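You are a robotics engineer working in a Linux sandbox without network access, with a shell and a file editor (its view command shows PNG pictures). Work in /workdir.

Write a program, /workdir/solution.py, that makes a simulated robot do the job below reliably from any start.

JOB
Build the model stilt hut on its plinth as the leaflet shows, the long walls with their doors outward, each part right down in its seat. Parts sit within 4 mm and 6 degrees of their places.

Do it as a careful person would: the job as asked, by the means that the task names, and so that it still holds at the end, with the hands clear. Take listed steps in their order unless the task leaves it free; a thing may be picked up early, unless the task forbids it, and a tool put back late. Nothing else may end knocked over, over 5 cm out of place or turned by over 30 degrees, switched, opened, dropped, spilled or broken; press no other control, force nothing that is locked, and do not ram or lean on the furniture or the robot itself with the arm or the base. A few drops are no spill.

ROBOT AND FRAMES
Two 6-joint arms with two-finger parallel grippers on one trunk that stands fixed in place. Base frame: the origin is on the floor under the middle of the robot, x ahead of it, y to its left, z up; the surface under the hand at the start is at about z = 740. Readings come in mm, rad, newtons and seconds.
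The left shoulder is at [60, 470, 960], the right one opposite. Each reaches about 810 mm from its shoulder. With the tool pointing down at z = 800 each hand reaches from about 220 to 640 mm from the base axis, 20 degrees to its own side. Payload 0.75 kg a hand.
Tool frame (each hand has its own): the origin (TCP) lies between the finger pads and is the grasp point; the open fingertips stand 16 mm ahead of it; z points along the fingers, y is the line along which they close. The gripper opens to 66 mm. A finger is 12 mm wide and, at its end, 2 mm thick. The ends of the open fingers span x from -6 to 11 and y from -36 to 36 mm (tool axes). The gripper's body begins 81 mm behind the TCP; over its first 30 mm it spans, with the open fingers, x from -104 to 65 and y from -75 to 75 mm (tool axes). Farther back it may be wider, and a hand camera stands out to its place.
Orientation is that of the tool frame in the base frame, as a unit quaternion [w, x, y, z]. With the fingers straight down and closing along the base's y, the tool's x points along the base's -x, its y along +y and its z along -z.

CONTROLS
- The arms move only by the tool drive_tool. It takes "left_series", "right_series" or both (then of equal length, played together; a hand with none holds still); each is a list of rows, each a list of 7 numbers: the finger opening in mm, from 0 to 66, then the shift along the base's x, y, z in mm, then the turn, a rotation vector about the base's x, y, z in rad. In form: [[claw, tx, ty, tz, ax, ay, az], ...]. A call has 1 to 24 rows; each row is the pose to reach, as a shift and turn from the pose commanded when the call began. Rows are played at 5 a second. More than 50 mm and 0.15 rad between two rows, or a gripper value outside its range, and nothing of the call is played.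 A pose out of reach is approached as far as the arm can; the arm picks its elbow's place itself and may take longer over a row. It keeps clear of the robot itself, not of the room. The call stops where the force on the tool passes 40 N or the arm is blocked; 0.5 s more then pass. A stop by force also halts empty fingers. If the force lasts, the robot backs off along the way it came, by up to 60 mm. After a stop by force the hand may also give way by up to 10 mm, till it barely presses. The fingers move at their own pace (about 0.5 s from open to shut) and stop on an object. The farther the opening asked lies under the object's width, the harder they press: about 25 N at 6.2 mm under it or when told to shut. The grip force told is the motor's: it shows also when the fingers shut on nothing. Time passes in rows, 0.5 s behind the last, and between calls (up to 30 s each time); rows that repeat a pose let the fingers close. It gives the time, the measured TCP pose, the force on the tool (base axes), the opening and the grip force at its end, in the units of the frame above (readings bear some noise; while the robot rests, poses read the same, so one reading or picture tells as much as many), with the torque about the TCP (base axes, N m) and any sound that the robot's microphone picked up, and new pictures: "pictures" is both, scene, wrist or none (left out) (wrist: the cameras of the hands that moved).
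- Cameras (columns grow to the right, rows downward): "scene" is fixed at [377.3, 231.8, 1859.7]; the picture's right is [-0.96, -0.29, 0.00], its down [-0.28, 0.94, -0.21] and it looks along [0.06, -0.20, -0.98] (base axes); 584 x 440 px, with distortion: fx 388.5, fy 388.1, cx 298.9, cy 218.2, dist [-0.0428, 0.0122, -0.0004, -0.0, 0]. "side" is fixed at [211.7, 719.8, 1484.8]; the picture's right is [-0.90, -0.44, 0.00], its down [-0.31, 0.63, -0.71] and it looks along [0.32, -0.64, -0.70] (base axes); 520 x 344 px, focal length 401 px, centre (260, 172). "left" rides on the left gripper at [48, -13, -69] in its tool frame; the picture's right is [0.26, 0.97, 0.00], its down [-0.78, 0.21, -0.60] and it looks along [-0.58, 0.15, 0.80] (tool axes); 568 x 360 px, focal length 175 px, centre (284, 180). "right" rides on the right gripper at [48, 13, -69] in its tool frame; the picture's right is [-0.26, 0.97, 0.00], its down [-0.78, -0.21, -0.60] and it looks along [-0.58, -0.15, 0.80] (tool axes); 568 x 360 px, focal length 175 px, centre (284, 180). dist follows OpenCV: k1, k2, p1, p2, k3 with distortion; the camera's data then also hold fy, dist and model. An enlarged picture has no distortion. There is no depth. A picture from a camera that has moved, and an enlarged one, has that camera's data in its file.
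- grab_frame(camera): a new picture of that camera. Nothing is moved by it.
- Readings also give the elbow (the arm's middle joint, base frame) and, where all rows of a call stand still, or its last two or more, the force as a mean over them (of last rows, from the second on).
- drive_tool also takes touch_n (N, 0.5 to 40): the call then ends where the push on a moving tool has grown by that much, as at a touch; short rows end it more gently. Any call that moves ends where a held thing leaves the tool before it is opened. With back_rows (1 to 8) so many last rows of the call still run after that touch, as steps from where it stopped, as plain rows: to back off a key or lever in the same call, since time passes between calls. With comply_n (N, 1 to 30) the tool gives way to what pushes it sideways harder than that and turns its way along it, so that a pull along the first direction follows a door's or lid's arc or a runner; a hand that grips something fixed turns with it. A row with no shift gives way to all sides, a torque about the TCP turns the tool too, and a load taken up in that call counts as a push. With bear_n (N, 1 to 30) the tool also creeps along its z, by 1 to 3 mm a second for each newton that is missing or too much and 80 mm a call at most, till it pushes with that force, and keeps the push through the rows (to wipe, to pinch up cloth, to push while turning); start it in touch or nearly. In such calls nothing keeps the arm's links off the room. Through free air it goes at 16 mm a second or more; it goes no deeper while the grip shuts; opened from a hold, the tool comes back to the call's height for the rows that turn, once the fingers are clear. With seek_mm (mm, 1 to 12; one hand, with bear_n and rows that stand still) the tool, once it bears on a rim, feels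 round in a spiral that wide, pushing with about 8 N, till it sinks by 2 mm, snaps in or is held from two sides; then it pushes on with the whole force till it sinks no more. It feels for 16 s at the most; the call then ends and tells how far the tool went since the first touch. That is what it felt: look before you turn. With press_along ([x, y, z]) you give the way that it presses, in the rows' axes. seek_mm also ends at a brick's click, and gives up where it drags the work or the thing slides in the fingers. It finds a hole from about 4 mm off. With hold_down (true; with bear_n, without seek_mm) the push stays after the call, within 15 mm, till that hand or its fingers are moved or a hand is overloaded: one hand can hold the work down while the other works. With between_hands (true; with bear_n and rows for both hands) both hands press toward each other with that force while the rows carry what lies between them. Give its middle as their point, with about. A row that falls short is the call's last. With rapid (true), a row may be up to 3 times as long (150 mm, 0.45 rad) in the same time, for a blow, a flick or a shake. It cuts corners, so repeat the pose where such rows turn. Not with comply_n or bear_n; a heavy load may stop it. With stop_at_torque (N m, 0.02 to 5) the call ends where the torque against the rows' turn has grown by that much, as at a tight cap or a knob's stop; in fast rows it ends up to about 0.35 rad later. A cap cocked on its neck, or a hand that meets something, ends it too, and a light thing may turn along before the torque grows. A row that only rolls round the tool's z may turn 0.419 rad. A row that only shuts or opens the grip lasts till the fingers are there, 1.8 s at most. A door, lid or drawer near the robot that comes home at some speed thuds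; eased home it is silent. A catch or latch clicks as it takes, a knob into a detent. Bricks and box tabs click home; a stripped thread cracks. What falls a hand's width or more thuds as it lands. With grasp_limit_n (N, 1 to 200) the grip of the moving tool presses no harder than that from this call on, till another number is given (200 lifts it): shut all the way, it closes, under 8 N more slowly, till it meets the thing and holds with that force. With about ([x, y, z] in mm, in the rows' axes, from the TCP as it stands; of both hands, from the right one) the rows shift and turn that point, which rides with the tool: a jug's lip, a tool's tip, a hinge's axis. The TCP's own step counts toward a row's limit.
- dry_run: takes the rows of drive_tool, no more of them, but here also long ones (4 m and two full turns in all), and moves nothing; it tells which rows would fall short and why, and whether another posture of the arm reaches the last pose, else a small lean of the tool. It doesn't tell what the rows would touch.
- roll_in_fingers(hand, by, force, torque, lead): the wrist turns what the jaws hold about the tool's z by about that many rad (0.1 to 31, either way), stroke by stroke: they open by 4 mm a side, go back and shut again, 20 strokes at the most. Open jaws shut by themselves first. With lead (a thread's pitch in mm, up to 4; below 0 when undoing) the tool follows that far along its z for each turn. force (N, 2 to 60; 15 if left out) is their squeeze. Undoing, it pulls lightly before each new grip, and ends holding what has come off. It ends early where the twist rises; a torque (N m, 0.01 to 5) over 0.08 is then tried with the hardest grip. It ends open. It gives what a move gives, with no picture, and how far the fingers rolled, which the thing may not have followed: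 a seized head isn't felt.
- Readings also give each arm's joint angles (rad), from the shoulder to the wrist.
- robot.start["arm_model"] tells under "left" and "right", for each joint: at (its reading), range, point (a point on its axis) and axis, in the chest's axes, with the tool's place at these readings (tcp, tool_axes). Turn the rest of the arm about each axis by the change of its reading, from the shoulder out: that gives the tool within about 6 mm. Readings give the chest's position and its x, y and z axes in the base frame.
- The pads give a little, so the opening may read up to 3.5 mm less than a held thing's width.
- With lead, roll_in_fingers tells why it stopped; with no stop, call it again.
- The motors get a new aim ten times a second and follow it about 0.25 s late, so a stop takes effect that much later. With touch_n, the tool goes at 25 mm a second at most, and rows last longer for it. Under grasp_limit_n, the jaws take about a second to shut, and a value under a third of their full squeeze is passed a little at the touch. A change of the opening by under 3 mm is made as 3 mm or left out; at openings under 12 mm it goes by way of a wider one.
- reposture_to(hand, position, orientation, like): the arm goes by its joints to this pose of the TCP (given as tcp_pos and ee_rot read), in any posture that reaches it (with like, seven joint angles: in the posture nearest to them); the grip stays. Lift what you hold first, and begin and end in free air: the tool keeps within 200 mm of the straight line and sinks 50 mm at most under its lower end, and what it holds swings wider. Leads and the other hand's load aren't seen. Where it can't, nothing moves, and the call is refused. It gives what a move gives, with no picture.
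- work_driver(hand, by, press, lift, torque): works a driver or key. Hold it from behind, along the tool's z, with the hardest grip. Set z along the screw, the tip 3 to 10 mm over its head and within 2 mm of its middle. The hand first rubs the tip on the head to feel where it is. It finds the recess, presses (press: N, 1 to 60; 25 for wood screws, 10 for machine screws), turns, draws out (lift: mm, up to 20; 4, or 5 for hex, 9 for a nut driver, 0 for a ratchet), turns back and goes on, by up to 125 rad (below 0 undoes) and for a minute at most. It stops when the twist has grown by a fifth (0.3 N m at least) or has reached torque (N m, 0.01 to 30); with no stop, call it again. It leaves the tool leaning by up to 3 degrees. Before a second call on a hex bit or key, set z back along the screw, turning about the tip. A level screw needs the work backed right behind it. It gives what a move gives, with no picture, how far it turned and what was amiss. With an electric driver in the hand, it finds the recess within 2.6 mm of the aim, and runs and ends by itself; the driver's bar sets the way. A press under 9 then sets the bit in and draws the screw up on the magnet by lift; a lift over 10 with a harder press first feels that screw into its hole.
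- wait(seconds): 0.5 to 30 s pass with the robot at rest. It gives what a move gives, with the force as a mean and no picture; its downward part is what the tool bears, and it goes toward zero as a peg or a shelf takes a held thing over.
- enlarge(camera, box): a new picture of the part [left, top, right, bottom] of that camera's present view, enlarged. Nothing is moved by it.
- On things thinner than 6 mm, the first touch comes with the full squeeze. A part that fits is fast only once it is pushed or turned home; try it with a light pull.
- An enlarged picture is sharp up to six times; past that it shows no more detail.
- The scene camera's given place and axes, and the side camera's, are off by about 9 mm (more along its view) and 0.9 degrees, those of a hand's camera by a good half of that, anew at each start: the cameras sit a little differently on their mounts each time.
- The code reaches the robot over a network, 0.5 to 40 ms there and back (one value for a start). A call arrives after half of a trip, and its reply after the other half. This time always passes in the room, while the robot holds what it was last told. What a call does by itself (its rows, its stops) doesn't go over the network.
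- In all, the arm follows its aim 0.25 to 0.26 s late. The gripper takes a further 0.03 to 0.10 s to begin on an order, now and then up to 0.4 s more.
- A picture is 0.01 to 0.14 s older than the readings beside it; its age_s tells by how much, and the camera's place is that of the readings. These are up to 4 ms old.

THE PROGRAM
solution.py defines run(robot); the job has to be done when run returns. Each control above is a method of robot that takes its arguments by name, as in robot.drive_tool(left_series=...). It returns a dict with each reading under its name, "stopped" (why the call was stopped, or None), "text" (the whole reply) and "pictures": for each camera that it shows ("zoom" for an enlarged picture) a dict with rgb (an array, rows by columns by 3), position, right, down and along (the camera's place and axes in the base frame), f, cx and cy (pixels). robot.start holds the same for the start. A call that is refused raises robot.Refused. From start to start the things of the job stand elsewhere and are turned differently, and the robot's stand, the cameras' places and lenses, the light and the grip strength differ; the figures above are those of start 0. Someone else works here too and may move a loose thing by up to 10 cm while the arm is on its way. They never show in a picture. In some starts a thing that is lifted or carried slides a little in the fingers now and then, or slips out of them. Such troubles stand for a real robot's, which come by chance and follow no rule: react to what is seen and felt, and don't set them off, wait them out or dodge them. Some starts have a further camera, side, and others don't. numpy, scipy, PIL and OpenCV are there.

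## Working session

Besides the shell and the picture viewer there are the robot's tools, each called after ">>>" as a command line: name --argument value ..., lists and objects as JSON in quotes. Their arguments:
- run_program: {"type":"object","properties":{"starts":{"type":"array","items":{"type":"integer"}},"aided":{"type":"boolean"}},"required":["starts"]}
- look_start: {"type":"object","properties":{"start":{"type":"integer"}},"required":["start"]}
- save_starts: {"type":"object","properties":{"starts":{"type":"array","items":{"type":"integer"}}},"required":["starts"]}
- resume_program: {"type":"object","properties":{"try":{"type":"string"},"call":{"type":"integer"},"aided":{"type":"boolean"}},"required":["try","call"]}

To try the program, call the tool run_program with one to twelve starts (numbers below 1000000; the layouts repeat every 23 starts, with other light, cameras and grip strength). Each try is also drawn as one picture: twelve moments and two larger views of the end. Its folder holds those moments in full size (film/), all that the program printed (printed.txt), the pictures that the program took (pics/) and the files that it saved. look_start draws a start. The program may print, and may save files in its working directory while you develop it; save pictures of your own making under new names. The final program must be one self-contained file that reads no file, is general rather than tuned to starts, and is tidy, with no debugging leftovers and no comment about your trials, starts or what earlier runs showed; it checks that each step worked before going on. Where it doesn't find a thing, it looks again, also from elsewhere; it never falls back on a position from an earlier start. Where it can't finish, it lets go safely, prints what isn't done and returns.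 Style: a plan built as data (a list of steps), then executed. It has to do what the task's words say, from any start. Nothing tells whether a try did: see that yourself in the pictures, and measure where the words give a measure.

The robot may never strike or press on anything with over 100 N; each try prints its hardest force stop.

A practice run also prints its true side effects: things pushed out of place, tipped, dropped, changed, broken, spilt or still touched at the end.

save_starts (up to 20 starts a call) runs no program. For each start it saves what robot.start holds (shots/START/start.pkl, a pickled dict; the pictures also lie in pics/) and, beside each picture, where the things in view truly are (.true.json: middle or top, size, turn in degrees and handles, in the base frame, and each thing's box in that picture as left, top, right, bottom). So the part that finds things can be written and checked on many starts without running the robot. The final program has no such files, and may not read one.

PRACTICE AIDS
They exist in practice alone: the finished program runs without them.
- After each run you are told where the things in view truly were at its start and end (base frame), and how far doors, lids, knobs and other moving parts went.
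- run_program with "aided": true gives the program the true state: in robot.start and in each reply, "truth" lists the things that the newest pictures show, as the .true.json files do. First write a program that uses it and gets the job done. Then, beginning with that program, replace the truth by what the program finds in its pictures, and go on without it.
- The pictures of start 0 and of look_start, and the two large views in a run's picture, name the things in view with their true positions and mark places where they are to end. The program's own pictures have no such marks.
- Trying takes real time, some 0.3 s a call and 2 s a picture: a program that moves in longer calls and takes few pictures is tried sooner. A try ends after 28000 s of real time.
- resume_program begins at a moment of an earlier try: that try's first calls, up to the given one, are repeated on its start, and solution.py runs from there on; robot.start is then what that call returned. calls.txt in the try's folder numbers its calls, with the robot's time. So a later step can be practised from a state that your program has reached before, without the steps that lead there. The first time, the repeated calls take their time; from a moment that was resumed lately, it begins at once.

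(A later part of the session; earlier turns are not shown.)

```bash
cd /workdir; cat dev/m5_find.py
```

```text
from m3_kit import *
from m4_vision import *
# ---------------------------------------------------------------- finding things in a picture

GLARE = 243.0


def camera_pose(picture):
    axes = np.array([picture["right"], picture["down"], picture["along"]]).T
    return pose(picture["position"], Rotation.from_matrix(axes).as_matrix())


def stitch(whole, tiles):
    """One large picture from enlarged parts of a view, no brighter than they or the whole view, which fills in where they glare."""
    f = max(tile["f"] for tile in tiles)
    spans = [(np.array([[0, 0], t["rgb"].shape[1::-1]]) - (t["cx"], t["cy"])) * f / t["f"] for t in tiles]
    low, high = np.floor(np.min(spans, (0, 1))), np.ceil(np.max(spans, (0, 1)))
    size = tuple(int(n) for n in high - low)

    def lay(picture, layer):
        scale = f / picture["f"]
        shift = -low - 0.5 - scale * (np.array([picture["cx"], picture["cy"]]) - 0.5)
        return cv2.warpAffine(layer, np.c_[scale * np.eye(2), shift], size, flags=cv2.INTER_CUBIC)

    guide = lay(whole, whole["rgb"])
    rgb, best, gains = guide.astype(np.float32), np.zeros(size[::-1], np.uint8), []
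    for tile in tiles:
        rows, columns = np.indices(tile["rgb"].shape[:2])
        depth = np.minimum(np.minimum(rows, rows[::-1]), np.minimum(columns, columns[:, ::-1]))
        laid, inner = lay(tile, tile["rgb"]), lay(tile, np.clip(depth - 2, 0, 255).astype(np.uint8))
        given, own = guide[inner > 0][::5], laid[inner > 0][::5] + 0.5
        fair = (given[:, 1] > 40) & (given.max(1) < GLARE) & (own.max(1) < GLARE)
        fair &= given[:, 1] >= np.median(given[fair, 1]) if fair.any() else False
        gains.append(np.median(given[fair] / own[fair], axis=0) if fair.any() else np.ones(3))
        given, own = guide[inner > best], laid[inner > best]
        glare = np.clip((own - GLARE) / 8, 0, 1)
        rgb[inner > best] = own * gains[-1] + glare * np.maximum(given - own * gains[-1], 0)
        best = np.maximum(best, inner)
    rgb /= max(np.median(gains, axis=0).min(), 1)
    return dict(rgb=np.clip(rgb, 0, 255).astype(np.uint8), f=f, cx=-low[0], cy=-low[1])


def tint_of(colour):
    """Redness, blueness and brightness, as logarithms."""
    log = np.log(np.asarray(colour, np.float32) + DARK_LEVEL)
    return np.stack([log[..., 0] - log[..., 1], log[..., 2] - log[..., 1], log[..., 1]], -1)


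def misfit(gap, width, shade, shine):
    """The squared size of a difference of tints, where so much shade and shine cost nothing."""
    too_far = np.maximum(0, np.maximum(gap[..., 2] - shine, -gap[..., 2] - shade))
    return (gap[..., 0] ** 2 + gap[..., 1] ** 2) / width ** 2 + (too_far / 0.06) ** 2


def hue_vote(shot, body, others):
    """From -1 to 1: whether the pixels that a body would cover have its hue rather than that of what lies behind it."""
    others = [other for other in others if other is not body]
    columns, rows = np.mgrid[3:shot.size[0]:6, 3:shot.size[1]:6].reshape(2, -1)
    with_it, without = (Hits(shot, bodies, np.c_[columns, rows]) for bodies in ([body] + others, others))
    colours = cv2.blur(shot.rgb, (3, 3))[rows, columns]
    seen, own, behind = (tint_of(c)[:, :2] for c in (colours, PALETTE[with_it.material], PALETTE[without.material]))
    fair = (colours.max(1) > 45) & (colours.max(1) < 250) & with_it.drawn
    rest = fair & (with_it.body > 0)
    seen = seen - (np.median((seen - own)[rest], axis=0) if rest.any() else 0)
    telling = fair & (with_it.body == 0) & (without.material != UNKNOWN) & (np.linalg.norm(own - behind, axis=1) > 0.2)
    votes = np.sign(np.square(seen - behind).sum(1) - np.square(seen - own).sum(1))[telling]
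    return votes.sum() / (len(votes) + 40)


class Tints:
    """How much each pixel of a shot looks like each material, from -1 to 1, judged against the table's colour."""

    def __init__(self, shot, distance):
        self.shot, self.distance, self.maps = shot, distance, {}
        self.step = max(1, round(1.6 * shot.f / distance))
        colours = cv2.resize(shot.rgb, None, fx=1 / self.step, fy=1 / self.step, interpolation=cv2.INTER_AREA).astype(np.float32)
        tint = tint_of(colours)
        spots = shot.project([(x, y, TABLE_Z) for x in range(320, 800, 10) for y in range(-520, 520, 10)])
        cells = self.cells(spots[shot.holds(spots, 4)], tint.shape)
        v, u = np.indices(tint.shape[:2], np.float32) / tint.shape[1] - 0.4
        terms = np.stack([np.ones_like(u), u, v, u * u, u * v, v * v], -1)
        samples, at, trend = tint[cells], terms[cells], np.zeros((6, 3))
        greyish = (abs(samples[:, :2] - tint_of(PALETTE[0])[:2]).max(1) < 0.13) & (samples[:, 2] > 4.3)
        level = np.median(samples[greyish], axis=0) if greyish.any() else tint_of(PALETTE[0])
        for width in (0.05, 0.035, 0.025, 0.02):
            weight = np.exp(-0.5 * np.square((samples - level - at @ trend) / (width, width, 4 * width)).sum(1))[:, None]
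            trend = np.linalg.solve(at.T @ (weight * at) + 0.1 * np.eye(6), at.T @ (weight * (samples - level)))
        self.tint = tint - level - terms @ trend.astype(np.float32)
        self.unlike_table = misfit(self.tint, 0.025, 0.6, 0.05)
        self.open = np.ones(tint.shape[:2], np.float32)
        self.maps[MATERIALS.index("white")] = self.maps[MATERIALS.index("shaded")] = self.whiteness(colours)

    def cells(self, pixels, shape):
        cells = np.rint((pixels + 0.5) / self.step - 0.5).astype(int)
        return np.clip(cells[..., 1], 0, shape[0] - 1), np.clip(cells[..., 0], 0, shape[1] - 1)

    def whiteness(self, colours):
        """White is brighter than the table or, in the shade, warmer than the table's shadows; in glare it outshines what is near."""
        red, blue, bright = self.tint.transpose(2, 0, 1)
        apart = (red - blue + np.where(bright > 0, 0.6, 0.14) * bright - 0.04) / 0.035
        plain = np.minimum((0.3 - (red - blue) - 0.3 * np.maximum(bright, 0)) / 0.05, (0.12 - abs(red + blue + 0.02)) / 0.04)
        glare, level = np.clip((colours.max(2) - GLARE + 4) / 10, 0, 1), np.where(plain > 0, colours.mean(2), 255)
        outshining = cv2.morphologyEx(level, cv2.MORPH_TOPHAT, np.ones((19, 19))) / 16
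        white = (1 - glare) * np.clip(apart, -0.6, 1) + glare * np.clip(outshining - 0.2, 0, 1)
        return np.clip(np.minimum(white, np.minimum(plain, (bright + 0.9) / 0.2)), -1, 1)

    def likeness(self, material):
        if material not in self.maps:
            own = tint_of(PALETTE[material]) - tint_of(PALETTE[0])
            unlike = misfit(self.tint - own, 0.05 + 0.2 * norm(own[:2]), 0.75, 0.2 if PALETTE[material, 1] > 100 else 0.4)
            self.maps[material] = np.clip(np.minimum(1.2 - unlike / 4, (self.unlike_table - unlike - 1) / 3), -1, 1)
        return self.maps[material]

    def cover(self, bodies, table):
        """Leaves out the pixels that these bodies account for, and trusts those off the table by half."""
        shown, eye = np.zeros(self.open.shape, np.uint8), inverse(self.shot.frame.world)
        solids = [(apply(body.world, solid.corners), solid.material) for body in bodies for solid in body.shape.solids]
        for corners, material in sorted(solids, key=lambda item: item[0][:, 2].max()):
            corners = apply(eye, corners)
            if corners[:, 2].min() > 5:
                cells = np.rint((self.shot.pixels(corners) + 0.5) / self.step - 0.5).astype(np.int32)
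                cv2.fillConvexPoly(shown, cv2.convexHull(cells), material)
        pixels = (np.indices(shown.shape)[::-1].reshape(2, -1).T + 0.5) * self.step - 0.5
        ground = apply(inverse(table.world), self.shot.on_level(pixels, TABLE_Z))
        self.open[:] = np.where((abs(ground) < table.shape.high + 5).all(1), 1, 0.5).reshape(shown.shape)
        for material in np.unique(shown[shown > 0]):
            there = shown == material
            zone = cv2.dilate(there.astype(np.uint8), np.ones((3, 3))) > 0
            usual = np.median(self.tint[there], axis=0)
            width = max(0.04, 2.5 * np.median(np.linalg.norm((self.tint[there] - usual)[:, :2], axis=1)))
            novel = np.clip(misfit(self.tint[zone] - usual, width, 0.8, 0.45) / 3 - 1, 0, 1)
            self.open[zone] = np.minimum(self.open[zone], novel * (MATERIALS[material] not in ("paper", "black")))

    def read(self, materials, pixels):
        """Likeness at pixels (tries x points x 2) to the material of each point; 0 where nothing can be told."""
        rows, columns = self.cells(pixels, self.tint.shape)
        out = np.zeros(rows.shape, np.float32)
        for material in np.unique(materials):
            some = materials == material
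            out[:, some] = self.likeness(material)[rows[:, some], columns[:, some]]
        return out * self.open[rows, columns] * self.shot.holds(pixels)

    def table_pose(self):
        """The pose of the table top, from the near side of the largest patch of its colour."""
        bare = cv2.morphologyEx((self.unlike_table < 3).astype(np.uint8), cv2.MORPH_OPEN, np.ones((3, 3)))
        _, labels, stats, _ = cv2.connectedComponentsWithStats(bare, connectivity=4)
        rows, columns = np.nonzero(labels == 1 + stats[1:, cv2.CC_STAT_AREA].argmax())
        points = self.shot.on_level((np.c_[columns, rows] + 0.5) * self.step - 0.5, TABLE_Z)
        yaw = (cv2.minAreaRect(points[:, :2].astype(np.float32))[2] * DEG + math.pi / 4) % (math.pi / 2) - math.pi / 4

        def rim(axis, outermost):
            flat = points @ rot_z(yaw)
            strips = flat[:, 1 - axis] // 40
            return np.array([strip[outermost(strip[:, axis])] for strip in (flat[strips == s] for s in np.unique(strips))])

        near = rim(0, np.argmin)
        runs = near[len(near) // 3:] - near[:-(len(near) // 3)]
        yaw -= np.median(np.arctan2(runs[:, 0], runs[:, 1]))
        middle = np.mean([np.median(rim(1, outermost)[:, 1]) for outermost in (np.argmin, np.argmax)])
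        return upright(0, 0, TABLE_Z, yaw) @ pose((np.median(rim(0, np.argmin)[:, 0]) + SHAPES["table"].high[0], middle, 0))


class Stamp:
    """The pixels that a body covers in a shot and those just round it, with their materials."""

    def __init__(self, shot, body, others=(), count=500):
        self.anchor = shot.project(apply(body.world, body.shape.core))
        corners = shot.project(apply(body.world, body.shape.corners))
        low, high = corners.min(0), corners.max(0)
        pitch = math.sqrt(cv2.contourArea(cv2.convexHull(corners.astype(np.float32))) / count * 2.5) + 1e-3
        pitch = max(pitch, (high - low).max() / 60)
        grid = np.stack(np.meshgrid(*(np.arange(a - 2.2 * pitch, b + 2.2 * pitch, pitch) for a, b in zip(low, high))), -1)
        pixels = grid.reshape(-1, 2)
        alone = Hits(shot, [body], pixels)
        hits = Hits(shot, [body] + [o for o in others if o is not body], pixels) if others else alone
        inside = (hits.body == 0) & (shot.holds(pixels) if others else True)
        self.in_view = inside.sum() / ((alone.body == 0).sum() + 1e-9)
        self.materials = hits.material[inside]
        counts = np.bincount(self.materials, minlength=1)
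        self.main, self.weights = counts.argmax(), 1 / np.sqrt(counts[self.materials] + 0.1 * counts.max())
        round_it = cv2.dilate(inside.reshape(grid.shape[:2]).astype(np.uint8), np.ones((3, 3))).ravel() > 0
        self.inner, self.outer = pixels[inside] - self.anchor, pixels[round_it & (hits.material <= 0)] - self.anchor

    def scores(self, tints, anchors):
        """How well the colours fit with the body's middle at these pixels."""
        inner = tints.read(self.materials, anchors[:, None] + self.inner)
        outer = tints.read(np.full(len(self.outer), self.main), anchors[:, None] + self.outer)
        return inner @ self.weights / (self.weights.sum() + 1e-9) - np.maximum(outer, 0).sum(1) / (len(self.outer) + 1e-9)


def likely_poses(tints, kind, rests, spots, count):
    """The poses whose colours fit best, of a thing in any of these resting poses over any of these points."""
    shot, shape, found = tints.shot, SHAPES[kind], []
    promise = cv2.dilate(cv2.blur(tints.likeness(shape.solids[0].material) * tints.open, (3, 3)), np.ones((11, 11)))
    for rest in rests:
        middle = apply(rest, shape.core)
        points = spots + (0, 0, middle[2] - TABLE_Z)
        anchors = shot.project(points)
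        hopeful = (promise[tints.cells(anchors, promise.shape)] > 0.4) & shot.holds(anchors)
        points, anchors = points[hopeful], anchors[hopeful]
        blocks = np.unique(points // (tints.distance / 8.5), axis=0, return_inverse=True)[1].ravel()
        turns = int(np.clip(1.25 * np.linalg.norm((apply(rest, shape.corners) - middle)[:, :2], axis=1).max(), 16, 48)) // 4 * 4
        needed = turns // 2 if kind in TWOFOLD and rest[2, 2] > 0.99 else turns
        for block, turn in itertools.product(np.unique(blocks), range(needed)):
            rows = np.flatnonzero(blocks == block)
            centred = upright(0, 0, 0, 2 * math.pi * turn / turns) @ shifted(rest, -middle)
            stamp = Stamp(shot, Body(kind, shape, shifted(centred, points[rows].mean(0))), count=250)
            scores = stamp.scores(tints, anchors[rows])
            found += [(scores[i], shifted(centred, points[rows[i]])) for i in np.argsort(-scores)[:12] if scores[i] > 0.1]
    found.sort(key=lambda item: -item[0])
    kept = []
    for score, place in found:
        rivals = [other for other in kept if norm(apply(other, shape.core) - apply(place, shape.core)) < 0.4 * shape.radius]
        if len(rivals) < 4 and all(norm(other[:3, :3] - place[:3, :3]) > 0.7 for other in rivals):
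            kept.append(place)
            if len(kept) == count:
                break
    return kept
```

```bash
cd /workdir; cat dev/m6_arm.py
```

```text
from m5_find import *
# ---------------------------------------------------------------- one arm

UPPER_ARM, FOREARM, HAND_LENGTH = np.array([59.4, 0, 300]), 300.1, 199.9
LOWEST = np.array([-3.05, -1.815, 0.46, -3.05, -1.83, -3.05])
HIGHEST = np.array([3.05, 1.22, 3.1, 3.05, 2.2, 3.05])
WIDEST = 66.0
STIFFNESS = 1000 * np.array([43.0, 265, 227, 10, 37, 10.4])


def finger_shape(side):
    mirrored = lambda outline, z: [(x, side * y, z) for x, y in outline]
    tip = mirrored(rectangle(-2.6, 7.3, 0.2, 1.75), 16)
    root = [(-16.1, 3.8), (15.9, 2.0), (15.5, 19.2), (-13.3, 19.2)]
    behind = [mirrored(rectangle(-18, 18, 0, 22), -22), mirrored(rectangle(-26, 26, 0, 42), -81)]
    return Shape([Solid([tip, mirrored(root, -24)], "black", round_=True), Solid(behind, "black", drawn=False)])


class Kinematics:
    """Joint angles to tool poses and back, in the frame of the shoulder."""

    def __init__(self, side):
        self.sign = -side

    def links(self, q):
        s = self.sign
        upper = rot_z(s * q[0]) @ rot_y(q[1])
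        fore = upper @ rot_y(q[2])
        wrist = fore @ rot_z(s * q[3])
        tool = wrist @ rot_y(q[4]) @ rot_z(s * q[5])
        elbow = upper @ UPPER_ARM
        centre = elbow + FOREARM * fore[:, 2]
        axes = np.array([s * UP, upper[:, 1], upper[:, 1], s * fore[:, 2], wrist[:, 1], s * tool[:, 2]])
        return pose(centre + HAND_LENGTH * tool[:, 2], tool), axes, np.array([0 * UP, 0 * UP, elbow, centre, centre, centre])

    def forward(self, q):
        return self.links(q)[0]

    def jacobian(self, q):
        tool, axes, pivots = self.links(q)
        return np.vstack([np.cross(axes, tool[:3, 3] - pivots).T, axes.T])

    def loads(self, q):
        """The moment of the arm's weight about each joint, as the hand's weight times so many millimetres."""
        tool, axes, pivots = self.links(q)
        levers = 0.6 * (pivots[3] - pivots) + (pivots[3] + tool[:3, 3]) / 2 - pivots
        levers[:2] += 0.5 * pivots[2]
        return axes[:, 1] * levers[:, 0] - axes[:, 0] * levers[:, 1]

    def backward(self, tools):
        """Joint angles for tool poses (... x 4 x 4); out of reach, the elbow's lies under its range."""
        centre = tools[..., :3, 3] - HAND_LENGTH * tools[..., :3, 2]
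        upper, crook = norm(UPPER_ARM), math.atan2(UPPER_ARM[0], UPPER_ARM[2])
        cosine = (np.square(centre).sum(-1) - upper ** 2 - FOREARM ** 2) / (2 * upper * FOREARM)
        bend = np.arccos(np.clip(cosine, -1, 1))
        swing = np.arctan2(centre[..., 1], centre[..., 0])
        lift = (np.arctan2(np.hypot(centre[..., 0], centre[..., 1]), centre[..., 2])
                - np.arctan2(FOREARM * np.sin(bend), upper + FOREARM * np.cos(bend)) - crook)
        c, s, pitch = np.cos(swing), np.sin(swing), lift + bend + crook
        fore = np.stack([np.stack([c * np.cos(pitch), s * np.cos(pitch), -np.sin(pitch)], -1), np.stack([-s, c, 0 * c], -1),
                         np.stack([c * np.sin(pitch), s * np.sin(pitch), np.cos(pitch)], -1)], -2)
        w = fore @ tools[..., :3, :3]
        return np.stack([self.sign * swing, lift, bend + crook, self.sign * np.arctan2(w[..., 1, 2], w[..., 0, 2]),
                         np.arccos(np.clip(w[..., 2, 2], -1, 1)), self.sign * np.arctan2(w[..., 2, 1], -w[..., 2, 0])], -1)


class Calibration:
    """The true joint zeros, shoulder pose and camera mount, fitted to where the hand camera saw itself."""

    SPREAD = np.r_[[0.008] * 3, [0.03] * 3, 14, 14, 1.5, 0.005, 0.005, 0.009, [5.0] * 3, [0.007] * 3]

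    def __init__(self, kinematics, shoulder, mount):
        self.kinematics, self.given_shoulder, self.given_mount = kinematics, shoulder, mount
        self.sightings, self.covariance = [], np.diag(self.SPREAD ** 2)
        self.adopt(np.zeros(18))

    def adopt(self, errors):
        self.errors, self.zero = errors, errors[:6]
        self.shoulder, self.mount = self.given_shoulder @ nudge(errors[6:12]), self.given_mount @ nudge(errors[12:])

    def tool(self, q):
        return self.shoulder @ self.kinematics.forward(q + self.zero)

    def joints(self, tools):
        return self.kinematics.backward(inverse(self.shoulder) @ tools) - self.zero

    def camera(self, q):
        """The camera's pose and how its twist depends on the errors; for q None, its pose on the tool."""
        if q is None:
            return self.mount, np.eye(18)[12:]
        tool, axes, pivots = self.kinematics.links(q + self.zero)
        camera = tool @ self.mount
        turning = lambda axes, pivots: np.c_[np.cross(axes, camera[:3, 3] - pivots) @ camera[:3, :3], axes @ camera[:3, :3]]
        slope = np.vstack([turning(axes, pivots), np.c_[camera[:3, :3], np.zeros((3, 3))], turning(np.eye(3), 0), np.eye(6)])
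        return self.shoulder @ camera, slope.T

    def doubt(self, q):
        slope = self.camera(q)[1]
        return slope @ self.covariance @ slope.T

    def learn(self, q, seen, covariance):
        self.sightings = self.sightings[:8] + self.sightings[8:][-40:] + [(q, seen, np.linalg.inv(covariance))]
        for rounds in range(3):
            information = np.diag(self.SPREAD ** -2.0)
            pull = -information @ self.errors
            for q, seen, weight in self.sightings:
                camera, slope = self.camera(q)
                miss = twist_between(camera, seen)
                weight = weight / (1 + miss @ weight @ miss / 20 * (rounds > 0))
                information, pull = information + slope.T @ weight @ slope, pull + slope.T @ weight @ miss
            self.covariance = np.linalg.inv(information)
            self.adopt(self.errors + self.covariance @ pull)


class Slack:
    """How far each joint's command has to lead it, either way, before it moves.

    Sag and friction grow with a joint's load; the rest is learnt on the way, as six middles and six half widths."""

    SAG, FRICTION = np.array([0, -23.5, -20, -70, -50, 0]) / 1e6, np.array([0, 13.5, 11, 0, 0, 0]) / 1e6
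    JERK = np.array([0.0018, 0.0013, 0.0018, 0.0016, 0.0014, 0.0018])

    def __init__(self, kinematics):
        self.kinematics = kinematics
        self.state = np.r_[np.zeros(6), 0.0025, 0.002, 0.001, 0.002, 0.0025, 0.002]
        self.covariance = np.diag([0.006 ** 2] * 6 + [0.0015 ** 2] * 6)

    def band(self, q):
        loads = self.kinematics.loads(q)
        return self.state[:6] + self.SAG * loads, np.maximum(self.state[6:] + self.FRICTION * abs(loads), 0.001)

    def leads(self, q, ways, present):
        """The leads that move joints these ways; the others keep their present ones, short of moving."""
        middle, half = self.band(q)
        return np.where(ways, middle + ways * half, np.clip(present, middle - 0.85 * half, middle + 0.85 * half))

    def loosen(self, q, change):
        """Grows the doubt with a change of the commands, as the pose that the motors aim at wanders."""
        jacobian = self.kinematics.jacobian(q)
        aim, turn = np.linalg.inv(jacobian), norm(change[:5])
        wander = np.repeat([min(0.045 * norm(jacobian[:3] @ change), 2.0), 1e-4 * min(norm(jacobian[3:] @ change), 0.3)], 3)
        self.covariance[:6, :6] += aim * wander @ aim.T
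        self.covariance += np.diag([0.0008 ** 2 + (0.002 * turn) ** 2] * 6 + [0.00002 ** 2 + (0.0002 * turn) ** 2] * 6)

    def learn(self, q, ways, lag, moved):
        """Takes in by how much the joints lagged behind their commands at the end of a move."""
        went = abs(moved) > 0.002
        ways = np.where(went, np.sign(moved), ways)
        for j in sorted(np.flatnonzero(ways), key=lambda j: not went[j]):
            row, miss = np.eye(12)[j] + ways[j] * np.eye(12)[6 + j], (lag - self.leads(q, ways, lag))[j]
            if went[j] or miss * ways[j] > 0:
                gain = self.covariance @ row / (row @ self.covariance @ row + self.JERK[j] ** 2)
                self.state += gain * miss
                self.covariance -= went[j] * np.outer(gain, row @ self.covariance)


class Arm:
    def __init__(self, robot, name):
        self.robot, self.name, self.side = robot, name, 1 if name == "left" else -1
        self.kinematics = Kinematics(self.side)
        self.slack, self.shoulder = Slack(self.kinematics), pose((60, 470 * self.side, 960))
        self.command, self.opening, self.astray = self.read_pose(robot.start), WIDEST, True
        mount = inverse(self.command) @ camera_pose(robot.start["pictures"][name])
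        self.truth = Calibration(self.kinematics, self.shoulder, mount)
        self.hand, self.bias = Frame(np.eye(4)), np.eye(4)
        self.camera = Frame(mount, self.hand)
        self.fingers = [Body("finger", finger_shape(s), np.eye(4), self.hand) for s in BOTH]
        self.read(robot.start)

    def read_pose(self, reply):
        w, x, y, z = reply[self.name + "_ee_rot"]
        return pose(reply[self.name + "_tcp_pos"], Rotation.from_quat([x, y, z, w]).as_matrix())

    def read(self, reply):
        """Takes the joint angles from a reply, refined by the finer reading of the tool's place."""
        q = np.delete(reply[self.name + "_joint angles"], 2)
        miss = gap_between(self.shoulder @ self.kinematics.forward(q), self.read_pose(reply))
        weight = 1 / np.array([0.1] * 3 + [0.0013] * 3)
        slope = self.kinematics.jacobian(q) * weight[:, None]
        self.q = q + np.linalg.solve(slope.T @ slope + np.eye(6) / 0.0007 ** 2, slope.T @ (miss * weight))
        self.width, self.reply = reply[self.name + "_grip_width"], reply
        self.update()

    def update(self):
        self.hand.local, self.camera.local = self.truth.tool(self.q) @ self.bias, self.truth.mount
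        for side, finger in zip(BOTH, self.fingers):
            finger.local = pose((0, side * self.width / 2, 0))

    def joints(self, tools):
        return self.truth.joints(tools @ inverse(self.bias))

    @property
    def commanded(self):
        return self.kinematics.backward(inverse(self.shoulder) @ self.command)

    def send(self, commands, **options):
        """Plays joint commands as rows, with more rows between those that lie too far apart."""
        tools, last = [], self.commanded
        self.slack.loosen(commands[-1], commands[-1] - last)
        for q in commands:
            gap = gap_between(self.kinematics.forward(last), self.kinematics.forward(q))
            count = math.ceil(max(norm(gap[:3]) / 44, norm(gap[3:]) / 0.13, 0.1))
            tools += [self.shoulder @ self.kinematics.forward(step) for step in np.linspace(last, q, count + 1)[1:]]
            last = q
        while tools:
            batch, tools = tools[:24], tools[24:]
            rows = [[float(self.opening), *map(float, gap_between(self.command, tool))] for tool in batch]
            reply = self.robot.drive_tool(**{self.name + "_series": rows}, **options)
            self.read(reply)
            self.command = batch[-1]
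            if reply["stopped"]:
                self.command, self.astray = self.shoulder @ self.kinematics.forward(self.q + self.slack.band(self.q)[0]), True
                return reply["stopped"]
        return None

    def follow(self, path, learn=True, hold=0):
        """Moves through joint angles, each joint's command leading it by its slack."""
        start, at, turned_at, ways, present, commands = self.q, self.q, self.q, np.zeros(6), self.commanded - self.q, []
        for q in path:
            moving = abs(q - at) > 0.0007
            turned_at = np.where(moving & (ways * (q - at) < 0), at, turned_at)
            ways, at = np.where(moving, np.sign(q - at), ways), np.where(moving, q, at)
            commands.append(q + self.slack.leads(q, ways, present))
        stopped = self.send(commands + [commands[-1]] * hold)
        if learn and not stopped:
            moved = np.where(turned_at == start, self.q - start, (at - turned_at) * (abs(at - turned_at) > 0.015))
            self.slack.learn(self.q, ways, commands[-1] - self.q, moved)
        return stopped

    def creep(self, goal, point, care, learn=True):
        """One short step toward a pose, by only those joints whose jerk costs less than it gains; care weighs the misses."""
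        now, slope = self.hand.world, self.kinematics.jacobian(self.q + self.truth.zero)
        slope[:3] += np.cross(slope[3:].T, now[:3, :3] @ point).T
        miss = np.r_[apply(goal, point) - apply(now, point), gap_between(now, goal)[3:]] * care
        slope, present, options = slope * care[:, None], self.commanded - self.q, []
        for used in itertools.product((0, 1), repeat=6):
            step = np.linalg.lstsq(slope * used, miss, rcond=None)[0] * used
            crossing = self.slack.leads(self.q, np.sign(step), present) - present
            jerks = used * (np.square(self.slack.JERK) + np.square(0.08 * crossing))
            options.append((np.square(miss - slope @ step).sum() + np.square(slope).sum(0) @ jerks, step))
        step = min(options, key=lambda option: option[0])[1]
        return self.follow([self.q + step], learn) if step.any() else None

    def repost(self, q):
        """Goes to a posture by the robot's own means, after which the commanded pose is known exactly."""
        tool, self.astray = self.shoulder @ self.kinematics.forward(q), False
        x, y, z, w = Rotation.from_matrix(tool[:3, :3]).as_quat()
        self.read(self.robot.reposture_to(hand=self.name, position=tool[:3, 3].tolist(), orientation=[w, x, y, z],
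                                          like=np.insert(q, 2, 0).tolist()))
        self.command = tool
```

```bash
cd /workdir; cat dev/m7_site.py
```

```text
from m6_arm import *
from tracing import note, show  # dev
# ---------------------------------------------------------------- what stands where


class Trouble(Exception):
    """Things aren't as they should be; the step has to begin again."""


def planar(body, shift, turn, rise=0.05, lean=0.05):
    """Covariance, in a body's own axes, of sliding and turning on a level surface."""
    axes = np.kron(np.eye(2), body.world[:3, :3])
    return axes.T @ spread(shift, turn, rise, lean) @ axes


def footprint(body):
    return cv2.convexHull(body.corners[:, :2].astype(np.float32))


def common_area(a, b):
    return cv2.intersectConvexConvex(footprint(a), footprint(b))[0]


class Site:
    """The table and the things on it, as the cameras show them."""

    def __init__(self, robot):
        self.robot, self.lenses = robot, robot.start["pictures"]
        self.scene = Frame(camera_pose(self.lenses["scene"]))
        self.table = Body("table", SHAPES["table"], upright(570, 0, TABLE_Z))
        self.things, self.refuted, self.suspects = [], [], []

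    def named(self, *kinds):
        return [thing for thing in self.things if thing.name in kinds]

    @property
    def plinth(self):
        return self.named("plinth")[0]

    def enlarge(self, camera, middle, zoom):
        size = np.array(self.lenses[camera]["rgb"].shape[1::-1])
        part = np.rint(size / zoom).astype(int)
        corner = np.clip(np.rint(middle - part / 2).astype(int), 0, size - part)
        return self.robot.enlarge(camera=camera, box=[*corner.tolist(), *(corner + part).tolist()])["pictures"]["zoom"]

    def panorama(self, camera, frame):
        """The tints of a sharp picture of as much of the table as a camera has in view."""
        whole = self.robot.grab_frame(camera=camera)["pictures"][camera]
        shot, distance = Shot(whole, frame), 1.1 * (frame.world[2, 3] - TABLE_Z)
        zoom = float(np.clip(distance / shot.f, 2, 3.5))
        area = [(x, y, 0) for x in range(-340, 341, 20) for y in range(-700, 701, 20)]
        wanted = shot.project(apply(self.table.world, area + [(x, y, 260) for x in (200, 280) for y in range(-300, 301, 20)]))
        pitch = 0.9 * shot.size / zoom
        wanted = wanted[shot.holds(wanted, 0.05 * shot.size * (frame is not self.scene))]
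        cells = np.unique((wanted - wanted.min(0)) // pitch, axis=0)
        tiles = [self.enlarge(camera, wanted.min(0) + (cell + 0.5) * pitch, zoom) for cell in cells]
        return Tints(Shot(stitch(whole, tiles), frame), distance)

    def spots(self, pitch, anywhere):
        """Points all over the table before the leaflet; if anywhere, also on the things that stand there."""
        spots = apply(self.table.world, [(x, y, 0) for x in range(-296, 297, pitch) for y in range(-600, 601, pitch)])
        for leaflet in self.named("leaflet"):
            x, y, _ = apply(inverse(leaflet.world), spots).T
            spots = spots[(x < 0) | (abs(y) > leaflet.shape.high[1])]
        if not anywhere:
            return spots
        relief = Relief([thing for thing in self.things if thing.name != "leaflet"])
        levels = [np.c_[spots[:, :2], relief.heights(spots, margin)] for margin in (0, 14)]
        return np.vstack([levels[0], levels[1][levels[1][:, 2] > levels[0][:, 2] + 8]])

    def rate(self, tints, body):
        """Fits a body to the picture and tells how well its edges and colours agree, up to 2."""
        others = [thing for thing in self.things if thing is not body] + [self.table]
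        doubt = planar(body, 4, 6) if body.parent is None else spread(0.5, 0.1, 0.05, 2)
        fit = Fit([(tints.shot, [body])], {body: doubt}, others).search((3.0,), 300, 150).settle((6, 3))
        stamp = Stamp(tints.shot, body, others)
        return (fit.support(body)[0] + float(stamp.scores(tints, stamp.anchor[None])[0])) * min(1.0, 0.3 + stamp.in_view)

    def lacking(self, kind):
        return KIT.get(kind, 1) - len(self.named(kind))

    def find(self, tints, kind, anyhow=False, hidden_by=()):
        """Adds the missing things of a kind that the picture shows standing on the table or, if anyhow, resting in any way."""
        while self.lacking(kind):
            tints.cover(self.things + list(hidden_by), self.table)
            rests = RESTS[kind] if anyhow else [STANDING]
            spots = self.spots(8 if kind == "plinth" else 4, anyhow)
            places = likely_poses(tints, kind, rests, spots, 3 + 2 * len(rests) + 3 * self.lacking(kind))
            if kind == "flag":
                places += [place @ upright(0, 0, 0, turn * DEG) for place in places[:1] for turn in range(15, 360, 15) if place[2, 2] > 0.99]
            if not self.adopt(tints, kind, [Body(kind, SHAPES[kind], place) for place in places], 0.85):
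                return

    def find_in_rack(self, tints):
        for rack in self.named("rack") if self.lacking("stilt") else ():
            tints.cover([], self.table)
            self.adopt(tints, "stilt", [Body("stilt", SHAPES["stilt"], pose((46 * i, 0, RACK_FLOOR)), rack) for i in range(-2, 3)], 0.5)

    def adopt(self, tints, kind, hopefuls, least):
        """Takes the best rated of some bodies for real, as many as are missing; tells whether it took any."""
        rated = sorted(((self.rate(tints, body), body) for body in hopefuls), key=lambda item: -item[0])
        note(kind, [(round(r, 2), *b.world[:3, 3].round().astype(int).tolist(), round(lean_of(b.world) / DEG)) for r, b in rated[:self.lacking(kind) + 2]])  # dev
        before = len(self.things)
        for rating, body in rated:
            if rating > max(least, 0.7 * rated[0][0]) and self.lacking(kind) and not self.clashes(body):
                self.things.append(body)
                body.sure = rating > least + 0.45
                body.rating = rating  # dev
        return len(self.things) > before

    def clashes(self, body):
        """Whether a body would be where another one is, or where a closer look has shown none."""
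        bottom = body.corners[:, 2].min()
        rivals = [other for other in self.things if not body.rides_on(other) and other.corners[:, 2].max() > bottom + 12]
        overlaps = (common_area(body, other) / cv2.contourArea(footprint(body)) for other in rivals)
        return (max(overlaps, default=0) > (0.15 if bottom < TABLE_Z + 10 else 0.6)
                or any(other.name == body.name and abs(other.corners - body.corners).max() < 5 for other in self.refuted))

    def forget(self, body):
        self.things = [thing for thing in self.things if not thing.rides_on(body)]

    def reinstate(self):
        """Takes back the parts that a close look has shown but faintly, where no better ones have been found."""
        faint, self.refuted = [part for part in self.refuted if part.sure], []
        for part in sorted(faint, key=lambda part: -part.support):
            if self.lacking(part.name) and not self.clashes(part):
                self.things.append(part)

    def follow_plinth(self, tints):
        """Finds the plinth again, with what stands on it, if it has been moved."""
        plinth, given = self.plinth, self.plinth.local
        tints.cover([], self.table)
        best = self.rate(tints, plinth), plinth.local
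        for plinth.local in likely_poses(tints, "plinth", [STANDING], self.spots(8, False), 8) if best[0] < 1.4 else ():
            best = max(best, (self.rate(tints, plinth), plinth.local), key=lambda item: item[0])
        note("  plinth", best[0], gap_between(given, best[1]) * [1, 1, 1, 57, 57, 57])  # dev
        plinth.local = best[1] if norm(best[1][:3, 3] - given[:3, 3]) > 3 else given

    def check(self, tints):
        """Follows the things off the plinth, and forgets those that the picture doesn't bear out."""
        tints.cover([], self.table)
        for thing in [thing for thing in self.things if thing.name != "leaflet" and not thing.rides_on(self.plinth)]:
            given, corners = thing.local, thing.corners
            hidden = Stamp(tints.shot, thing, self.things).in_view < 0.5
            rating = self.rate(tints, thing) + 0.2 * (thing.parent is not None)
            if hidden or abs(thing.corners - corners).max() < 4:
                thing.local = given
            if rating < 0.8 and not hidden:
                note("  gone", thing.name, thing.world[:3, 3], rating)  # dev
                self.forget(thing)
            elif rating < 1.1:
                thing.sure = False

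    def complete(self, tints, hidden_by=()):
        """Looks for all that is missing."""
        self.find(tints, "rack", False, hidden_by)
        self.find_in_rack(tints)
        for kind in KIT:
            self.find(tints, kind, True, hidden_by)
        show("review", Fit([(tints.shot, self.things + [self.table])], {}).settle((3,)))  # dev

    @property
    def whole(self):
        return not any(map(self.lacking, KIT))

    def find_leaflet(self, shot):
        """Tries the stand all along the back of the table and keeps the place where its rim shows best."""
        leaflet = Body("leaflet", SHAPES["leaflet"], self.table.world @ upright(90, 0, 0))
        corners = leaflet.shape.solids[0].corners[[0, 3, 7, 4]]
        rim = np.concatenate([np.linspace(a, b, 40)[2:-2] for a, b in zip(corners, np.roll(corners, -1, 0))]).reshape(4, -1, 3)
        places = [self.table.world @ upright(x, y, 0, yaw * DEG)
                  for x in range(20, 170, 5) for y in range(-250, 251, 6) for yaw in range(-6, 7, 2)]
        pixels = shot.project(np.einsum("nij,skj->nski", np.array(places), np.c_["-1", rim, np.ones((4, 36, 1))])[..., :3])
        across = unit(pixels[:, :, -1:] - pixels[:, :, :1])[..., ::-1] * (1, -1)
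        slopes = [look_up(image, pixels.reshape(len(places), -1, 2)).reshape(-1, 4, 36, 3) for image in shot.slope(3.0)[:2]]
        change = np.linalg.norm(slopes[0] * across[..., :1] + slopes[1] * across[..., 1:], axis=-1)
        scores = np.sqrt((change / (change + 0.1)).mean(2) + 0.05).sum(1)
        results = []
        for i in np.argsort(-scores)[:12]:
            leaflet.local = places[i]
            fit = Fit([(shot, [leaflet])], {leaflet: planar(leaflet, 4, 1)}, self.things + [self.table]).settle((8, 4))
            results.append((fit.support(leaflet)[0] + scores[i], leaflet.local))
        note("leaflet", [(round(float(r), 2), *m[:2, 3].round().tolist()) for r, m in results[:5]])  # dev
        leaflet.local = max(results, key=lambda item: item[0])[1]
        self.things.append(leaflet)

    def level_camera(self, shot):
        """Corrects the scene camera's height and lean by the known sizes of the things, which all stand on the table."""
        things = [thing for thing in self.things if thing.name != "leaflet"]
        free = {thing: planar(thing, 15, 2) for thing in things if thing.parent is None}
        free[self.scene] = planar(self.scene, 0.1, 0.01, 10, 0.7)
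        Fit([(shot, things)], free, self.things + [self.table]).settle((6, 3, 3))

    def first_survey(self):
        tints = self.panorama("scene", self.scene)
        self.table.local = tints.table_pose()
        for kind in ("plinth", "rack"):
            self.find(tints, kind)
        if self.lacking("plinth"):
            raise Trouble("the plinth isn't to be seen")
        self.level_camera(tints.shot)
        self.table.local = tints.table_pose()
        self.find_leaflet(tints.shot)
        self.find_in_rack(tints)
        for kind in KIT:
            if kind != "stilt":
                self.find(tints, kind)
        self.level_camera(tints.shot)
        self.table.local = tints.table_pose()
        show("survey", Fit([(tints.shot, self.things + [self.table])], {}).settle((3,)))  # dev

    def hand_shot(self, arm, target=None, zoom=1.0):
        """A picture from a hand's camera, enlarged round a point if one is given."""
        if target is None:
            return Shot(self.robot.grab_frame(camera=arm.name)["pictures"][arm.name], arm.camera)
        middle = Shot(self.lenses[arm.name], arm.camera).project(target)
        return Shot(self.enlarge(arm.name, middle, zoom), arm.camera)

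    def sight_fingers(self, arm):
        """Finds how the camera sits on the hand from the outline of the fingers."""
        shot = self.hand_shot(arm, apply(arm.hand.world, (0, 0, 0)), 2.0)
        free = {arm.camera: arm.truth.doubt(None) + spread(0.3, 0.1)}
        fit = Fit([(shot, arm.fingers)], free, [self.table]).search((12.0, 6.0, 3.0)).settle((8, 4, 3))
        support = fit.support(*arm.fingers)[0]
        show("fingers", fit)  # dev
        if support > 0.6:
            arm.truth.learn(None, *fit.evidence(arm.camera, spread(0.15, 0.1)))
        arm.update()
        return support > 0.6

    def sight_room(self, arm):
        """Finds where a hand truly is from the things that its camera sees."""
        shot, best = self.hand_shot(arm), (0.0, None)
        things, doubt = [thing for thing in self.things if thing.name != "leaflet"], arm.truth.doubt(arm.q) + spread(1, 0.3)
        given, random = arm.camera.world, np.random.default_rng(1)
        for attempt in range(8):
            shot.frame = Frame(given @ nudge(random.multivariate_normal(np.zeros(6), doubt) * (attempt > 0)))
            fit = Fit([(shot, things)], {shot.frame: doubt}, self.things + arm.fingers + [self.table])
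            support, count = fit.search((8.0, 5.0, 3.0)).settle((10, 4, 3)).support(*things)
            if support > best[0] and count > 60:
                best = support, fit.evidence(shot.frame, spread(0.4, 0.08))
            if best[0] > 0.68:
                break
        show("room", fit)  # dev
        note("room", attempt, round(best[0], 2), best[1] and twist_between(given, best[1][0]) * [1, 1, 1, 57, 57, 57])  # dev
        if best[0] > 0.55:
            arm.truth.learn(arm.q, *best[1])
        arm.update()
        return best[0] > 0.55
```

```bash
cd /workdir; cat dev/m8_plan.py
```

```text
from m7_site import *
# ---------------------------------------------------------------- room for the hand

FINGER_RINGS = [(16, -2.6, 7.3, 0.2, 1.75), (-24, -16.1, 16.5, 0.2, 19.5), (-52, -27, 27, 0.2, 29), (-78, -25, 25, 0.2, 39)]
REACH = 597.0
SPARE_ANGLE = np.array([0.07, 0.04, 0.07, 0.07, 0.07, 0.07])


def skin(x0, x1, y0, y1, z0, z1, pitch):
    """Points all over a box."""
    lines = [np.linspace(a, b, math.ceil(abs(b - a) / pitch) + 1) for a, b in ((x0, x1), (y0, y1), (z0, z1))]
    points = np.stack(np.meshgrid(*lines), -1).reshape(-1, 3)
    on_face = ((points == (x0, y0, z0)) | (points == (x1, y1, z1)))[:, :2 + (z0 != z1)]
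    return points[on_face.any(1)]


def finger_points():
    rings, heights = np.array(FINGER_RINGS[::-1]), (16, 13, 9, 5, 0, -5, -11, -17, -24, -31, -38, -45, -52, -60, -69, -78)
    one = np.vstack([skin(*(np.interp(z, rings[:, 0], column) for column in rings.T[1:]), z, z, 6 - z / 12) for z in heights])
    return np.vstack([one, one * (1, -1, 1)])


def palm_points(side):
    boxes = [(-32, 28, -79, 79, -108, -78), (28, 64, -13 * side - 13, -13 * side + 13, -97, -70),
             (-112, -58, -27, 27, -139, -99), (-58, 22, -34, 34, -139, -108), (-34, 34, -38, 38, -235, -139)]
    return np.vstack([skin(*b, 16 if b[5] > -139 else 25) for b in boxes])


FINGER_POINTS, PALM_POINTS = finger_points(), {side: palm_points(side) for side in BOTH}


def placed_fingers(tools, openings):
    apart = np.sign(FINGER_POINTS[:, 1:2]) * (np.reshape(openings, (-1, 1)) / 2 * tools[:, :3, 1])[:, None]
    return placed(tools, FINGER_POINTS) + apart


def forearms(arm, tools):
    """Points along the forearm for each tool pose."""
    wrist, lift = tools[:, :3, 3] - HAND_LENGTH * tools[:, :3, 2], arm.truth.joints(tools)[:, 1:2]
    outward, (a, _, b) = unit((wrist - arm.shoulder[:3, 3]) * (1, 1, 0)), UPPER_ARM
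    elbow = arm.shoulder[:3, 3] + outward * (a * np.cos(lift) + b * np.sin(lift)) + UP * (b * np.cos(lift) - a * np.sin(lift))
    return np.linspace(wrist, elbow, 10, axis=1)


def hand_lift(relief, arm, tools, openings, margin):
    """By how much a hand has to rise from each pose to keep a margin from everything."""
    return np.max([relief.lift(placed_fingers(tools, openings), margin, 1.0), relief.lift(forearms(arm, tools), 44, 45),
                   relief.lift(placed(tools, PALM_POINTS[arm.side]), 8 if margin < 4 else 12, 2 + margin)], axis=0)


def strain(arm, tools, caution=1.0):
    """The cost of tool poses to an arm: infinite out of reach, high near the ends of the joints' ranges."""
    q = arm.truth.joints(tools) + arm.truth.zero
    room = np.minimum(q - LOWEST, HIGHEST - q)
    room[..., 4] = np.minimum(room[..., 4], q[..., 4] - 0.15)
    wrist = tools[..., :2, 3] - HAND_LENGTH * tools[..., :2, 2] - arm.shoulder[:2, 3]
    cost = 1.5 * np.exp(-np.maximum(room, 0) / 0.17).sum(-1) + 0.5 * (np.arccos(np.clip(-tools[..., 2, 2], -1, 1)) / (45 * DEG)) ** 2
    return np.where((room > caution * SPARE_ANGLE).all(-1) & (np.linalg.norm(wrist, axis=-1) > 170), cost, np.inf)


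def raised(tools, heights):
    tools = tools.copy()
    tools[..., 2, 3] += heights
    return tools


def lifted(arm, tool, height):
    """A tool pose raised, and drawn toward the shoulder as far as it takes to keep it in reach."""
    tool = raised(tool, height)
    wrist = tool[:3, 3] - HAND_LENGTH * tool[:3, 2] - arm.truth.shoulder[:3, 3]
    excess = norm(wrist[:2]) - math.sqrt(REACH ** 2 - wrist[2] ** 2)
    return shifted(tool, -max(excess, 0) * unit(wrist * (1, 1, 0)))


def rate_tools(arm, relief, tools, openings, rise, spare=0.0, caution=1.0):
    """Costs of tool poses that the hand has to leave straight upward, and how far above each it may have to stay."""
    keys = np.round(np.c_[tools.reshape(-1, 16), openings] + 0.00123, 2)
    first, back = np.unique(keys, axis=0, return_index=True, return_inverse=True)[1:]
    tools, openings, back = tools[first], np.minimum(openings[first], WIDEST), back.ravel()
    cost, lift = np.maximum(strain(arm, tools, caution), strain(arm, raised(tools, rise), caution)), np.zeros(len(tools))
    rows = np.flatnonzero(np.isfinite(cost))
    extra = np.full(len(tools), np.inf)
    for margin, penalty in ((0, 4.0), (1, 2.5), (2, 1.2), (4, 0.4), (7, 0.0))[2 * (caution == 1):]:
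        needed = np.maximum(hand_lift(relief, arm, tools[rows], openings[rows], margin), 0)
        rows, needed = rows[needed <= spare], needed[needed <= spare]
        price = penalty + 0.5 * (needed > 0) + 1.5 * needed / max(spare, 1)
        better = price < extra[rows]
        extra[rows[better]], lift[rows[better]] = price[better], needed[better]
    return (cost + extra)[back], lift[back]


# ---------------------------------------------------------------- grasps

TILTS = np.array([0, 12, 23, 32, 40, 46, 51, 57]) * DEG
PAD = np.array([(2.35 + x - 0.06 * (16 - z), 0, z) for z in np.arange(-5, 16, 2.0) for x in np.arange(-11, 12, 2.0)
                if abs(x) < 5 + 0.28 * (16 - z)])
TIP, PAD_MIDDLE = np.array([2.35, 0, 16]), np.array([1.5, 0, 7])


def grip(axis, x, y, z, yaw=0.0, at=(0, 0)):
    """A box of a part whose two faces across this axis take the finger pads."""
    low, high = np.array([(-r, r) if np.isscalar(r) else r for r in (x, y, z)], float).T
    return upright(*at, 0, yaw) @ pose((low + high) / 2), (high - low) / 2, axis


GRIPS = dict(
    plinth=[grip(1, 4.5, 4, (PLINTH_TOP, PLINTH_TOP + 7), i * 30 * DEG, at) for i in range(6) for at in BOAT_PEGS + STAIR_PEGS],
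    stilt=[grip(1, 5.6, 6.95, (22, 66), i * 15 * DEG) for i in range(12)],
    flag=[grip(1, 5.6, 6.9, (22, 60), i * 15 * DEG) for i in range(12)],
    beam=[grip(0, 8.95, 45, (0, BEAM_TOP))] + [grip(2, 8.95, y, (0, BEAM_TOP)) for y in (22, (34, 56.6), (-56.6, -34))],
    deck=[grip(1, 60, 28.15, (0, DECK_TOP))],
    wall=[grip(1, 29, 7.05, (0, WALL_TOP))] + [grip(2, x, 7.05, (0, WALL_TOP)) for x in (22, (34, 53.9), (-53.9, -34))]
    + [grip(1, x, (-7.05, 10.55), (0, 46)) for x in ((42, 53.9), (-53.9, -42))],
    end=[grip(axis, 6.95, 20.65, (0, 49)) for axis in range(3)],
    railing=[grip(0, 5.85, 45, (24.1, 31.8)), grip(2, 5.85, 45, (0, 31.8)), grip(0, 8, 45, (0, 7.6))],
    roof=[grip(1, 27.6, 6.8, (33.9, 44.4)), grip(0, 27.85, 14, (0, 29)), grip(2, 27.6, 6.8, (0, 44.4))],
    boat=[grip(1, 20, 13, (0, 14.1)), grip(0, 13.8, 7.8, (14.1, 23.2)), grip(2, 13.8, 7.8, (0, 23.2))],
    stairs=[grip(0, 15, (-13, 30.2), (0, 29.6)), grip(0, 15, (4.5, 30.2), (20, 49.3))]
    + [grip(1, 15, (-30.2 + 8.66 * i, 30.2), (9.87 * i, 9.87 * (i + 1))) for i in range(2, 7)])


def poses_of(positions, rotations):
    poses = np.tile(np.eye(4), (len(positions), 1, 1))
    poses[:, :3, :3], poses[:, :3, 3] = rotations, positions
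    return poses


def on_faces(kind, rest, centre, half, axis):
    """Tool poses with the pads on two faces of a resting part, with their widths and costs."""
    level = unit(np.cross(centre[:3, axis], UP))
    length, height = abs(level @ centre[:3, :3]) @ half, abs(centre[2, :3]) @ half
    bites = sorted({min(bite, 2 * height - 1.2) for bite in (9, 15, 24, 38)})
    steps = np.linspace(-1, 1, 2 * int(length // 11) + 1) * (length - 7) * (length >= 11)
    for tilt, way in itertools.product(np.union1d(-TILTS, TILTS), BOTH):
        closing = way * centre[:3, axis]
        ahead = math.sin(tilt) * level + math.cos(tilt) * np.cross(centre[:3, axis], level)
        rotation = np.array([np.cross(closing, ahead), closing, ahead]).T
        lowest = (rotation @ TIP)[2] - 5 * abs(rotation[2, 0])
        spots = np.array([centre[:3, 3] + (step - rotation @ (2, 0, 8) @ level) * level + (height - bite - lowest) * UP
                          for step in steps for bite in bites])
        tools = poses_of(spots - np.outer((spots - centre[:3, 3]) @ closing, closing), rotation)
        pads = placed(tools, PAD)
        on = (abs(placed(inverse(centre), pads)) <= half + 1e-6).all(-1)
        area = 4.0 * on.sum(1)
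        touch = (pads * on[..., None]).sum(1) / (on.sum(1)[:, None] + 1e-9)
        lever = np.linalg.norm(touch - apply(rest, SHAPES[kind].centre), axis=1)
        cost = 70 / (area + 1) + (lever / 36) ** 2
        yield tools[area > 30], np.full(len(tools), 2 * half[axis])[area > 30], cost[area > 30]


def clear_of_itself(kind, place, tools, openings):
    """Whether the hand can come down on a part at a place and leave it upward, for tool poses in the part's frame."""
    part, tools = Body(kind, SHAPES[kind], place), place @ tools
    relief = Relief([part], np.rint(part.middle[:2] - 120), (240, 240))
    return (relief.lift(placed_fingers(tools, openings), 0, 0.5) < 0) & (relief.lift(placed(tools, PALM_POINTS[1]), 8, 4) < 0)


class Grasps:
    """Ways to hold a part: tool poses in its frame, widths, costs and the tool poses in which the fingers close."""

    def __init__(self, kind, tools, widths, costs, entries=None):
        self.kind, self.tools, self.widths, self.costs = kind, tools, widths, costs
        self.entries = tools if entries is None else entries

    @classmethod
    def of(cls, kind, rests, slant=0.2):
        """The grasps from above on a part in any of these resting poses, on faces that slant no more than so much."""
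        found = [(inverse(rest) @ tools, widths, costs) for rest in rests for centre, half, axis in GRIPS[kind]
                 if abs((rest @ centre)[2, axis]) < slant for tools, widths, costs in on_faces(kind, rest, rest @ centre, half, axis)]
        return cls(kind, *(np.concatenate(column) for column in zip((np.zeros((0, 4, 4)), [], []), *found)))

    def __len__(self):
        return len(self.tools)

    def some(self, rows):
        return Grasps(self.kind, self.tools[rows], self.widths[rows], self.costs[rows], self.entries[rows])

    def priced(self, extra):
        return Grasps(self.kind, self.tools, self.widths, self.costs + extra, self.entries).some(np.isfinite(extra))

    def joined(self, others):
        columns = zip(*((g.tools, g.widths, g.costs, g.entries) for g in [self, *others]))
        return Grasps(self.kind, *map(np.concatenate, columns))

    def varied(self):
        """The cheapest grasp of each orientation."""
        order = np.argsort(self.costs)
        firsts = np.unique(np.round(self.tools[order, :3, :3] + 0.00123, 2), axis=0, return_index=True)[1]
        return self.some(order[np.sort(firsts)[:60]])

    def suited(self, rest, slant=0.2):
        """Those that can take the part or put it down in this resting pose."""
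        heights = (rest @ self.tools)[:, 2]
        level = self.some((abs(heights[:, 1]) < slant) & (heights[:, 2] < -math.cos(62 * DEG)))
        return level.some(clear_of_itself(self.kind, rest, level.tools, level.widths + 2.4))

    def askew(self, place, lean, twist):
        """The narrow ones, begun with the hand leaning across the part or twisted; the closing fingers draw it into line."""
        narrow = self.some(self.widths < (20 if twist else 30))
        tools = place @ narrow.tools
        turned = np.array([rot_z(twist) @ rot(lean * unit(np.cross(r[:, 1], UP))) @ r for r in tools[:, :3, :3]]).reshape(-1, 3, 3)
        entries = inverse(place) @ poses_of(tools[:, :3, 3] + (tools[:, :3, :3] - turned) @ PAD_MIDDLE, turned)
        askew = Grasps(self.kind, narrow.tools, narrow.widths, narrow.costs + 1 + 5 * abs(lean) + 5 * abs(twist), entries)
        return askew.some(clear_of_itself(self.kind, place, entries, narrow.widths + 9 + 18 * abs(twist)))


POINTINGS = np.array([rot_z(heading * DEG) @ rot_y(math.pi - tilt * DEG) @ rot_z(roll * DEG) for tilt in (0, 15, 28, 40)
                      for heading in range(0, 360, 20 if tilt else 360) for roll in range(0, 360, 30)])


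def pointing_at(point):
    """Tool poses of many orientations with the shut fingertips at a point."""
    return poses_of(point - POINTINGS @ TIP, POINTINGS)
```

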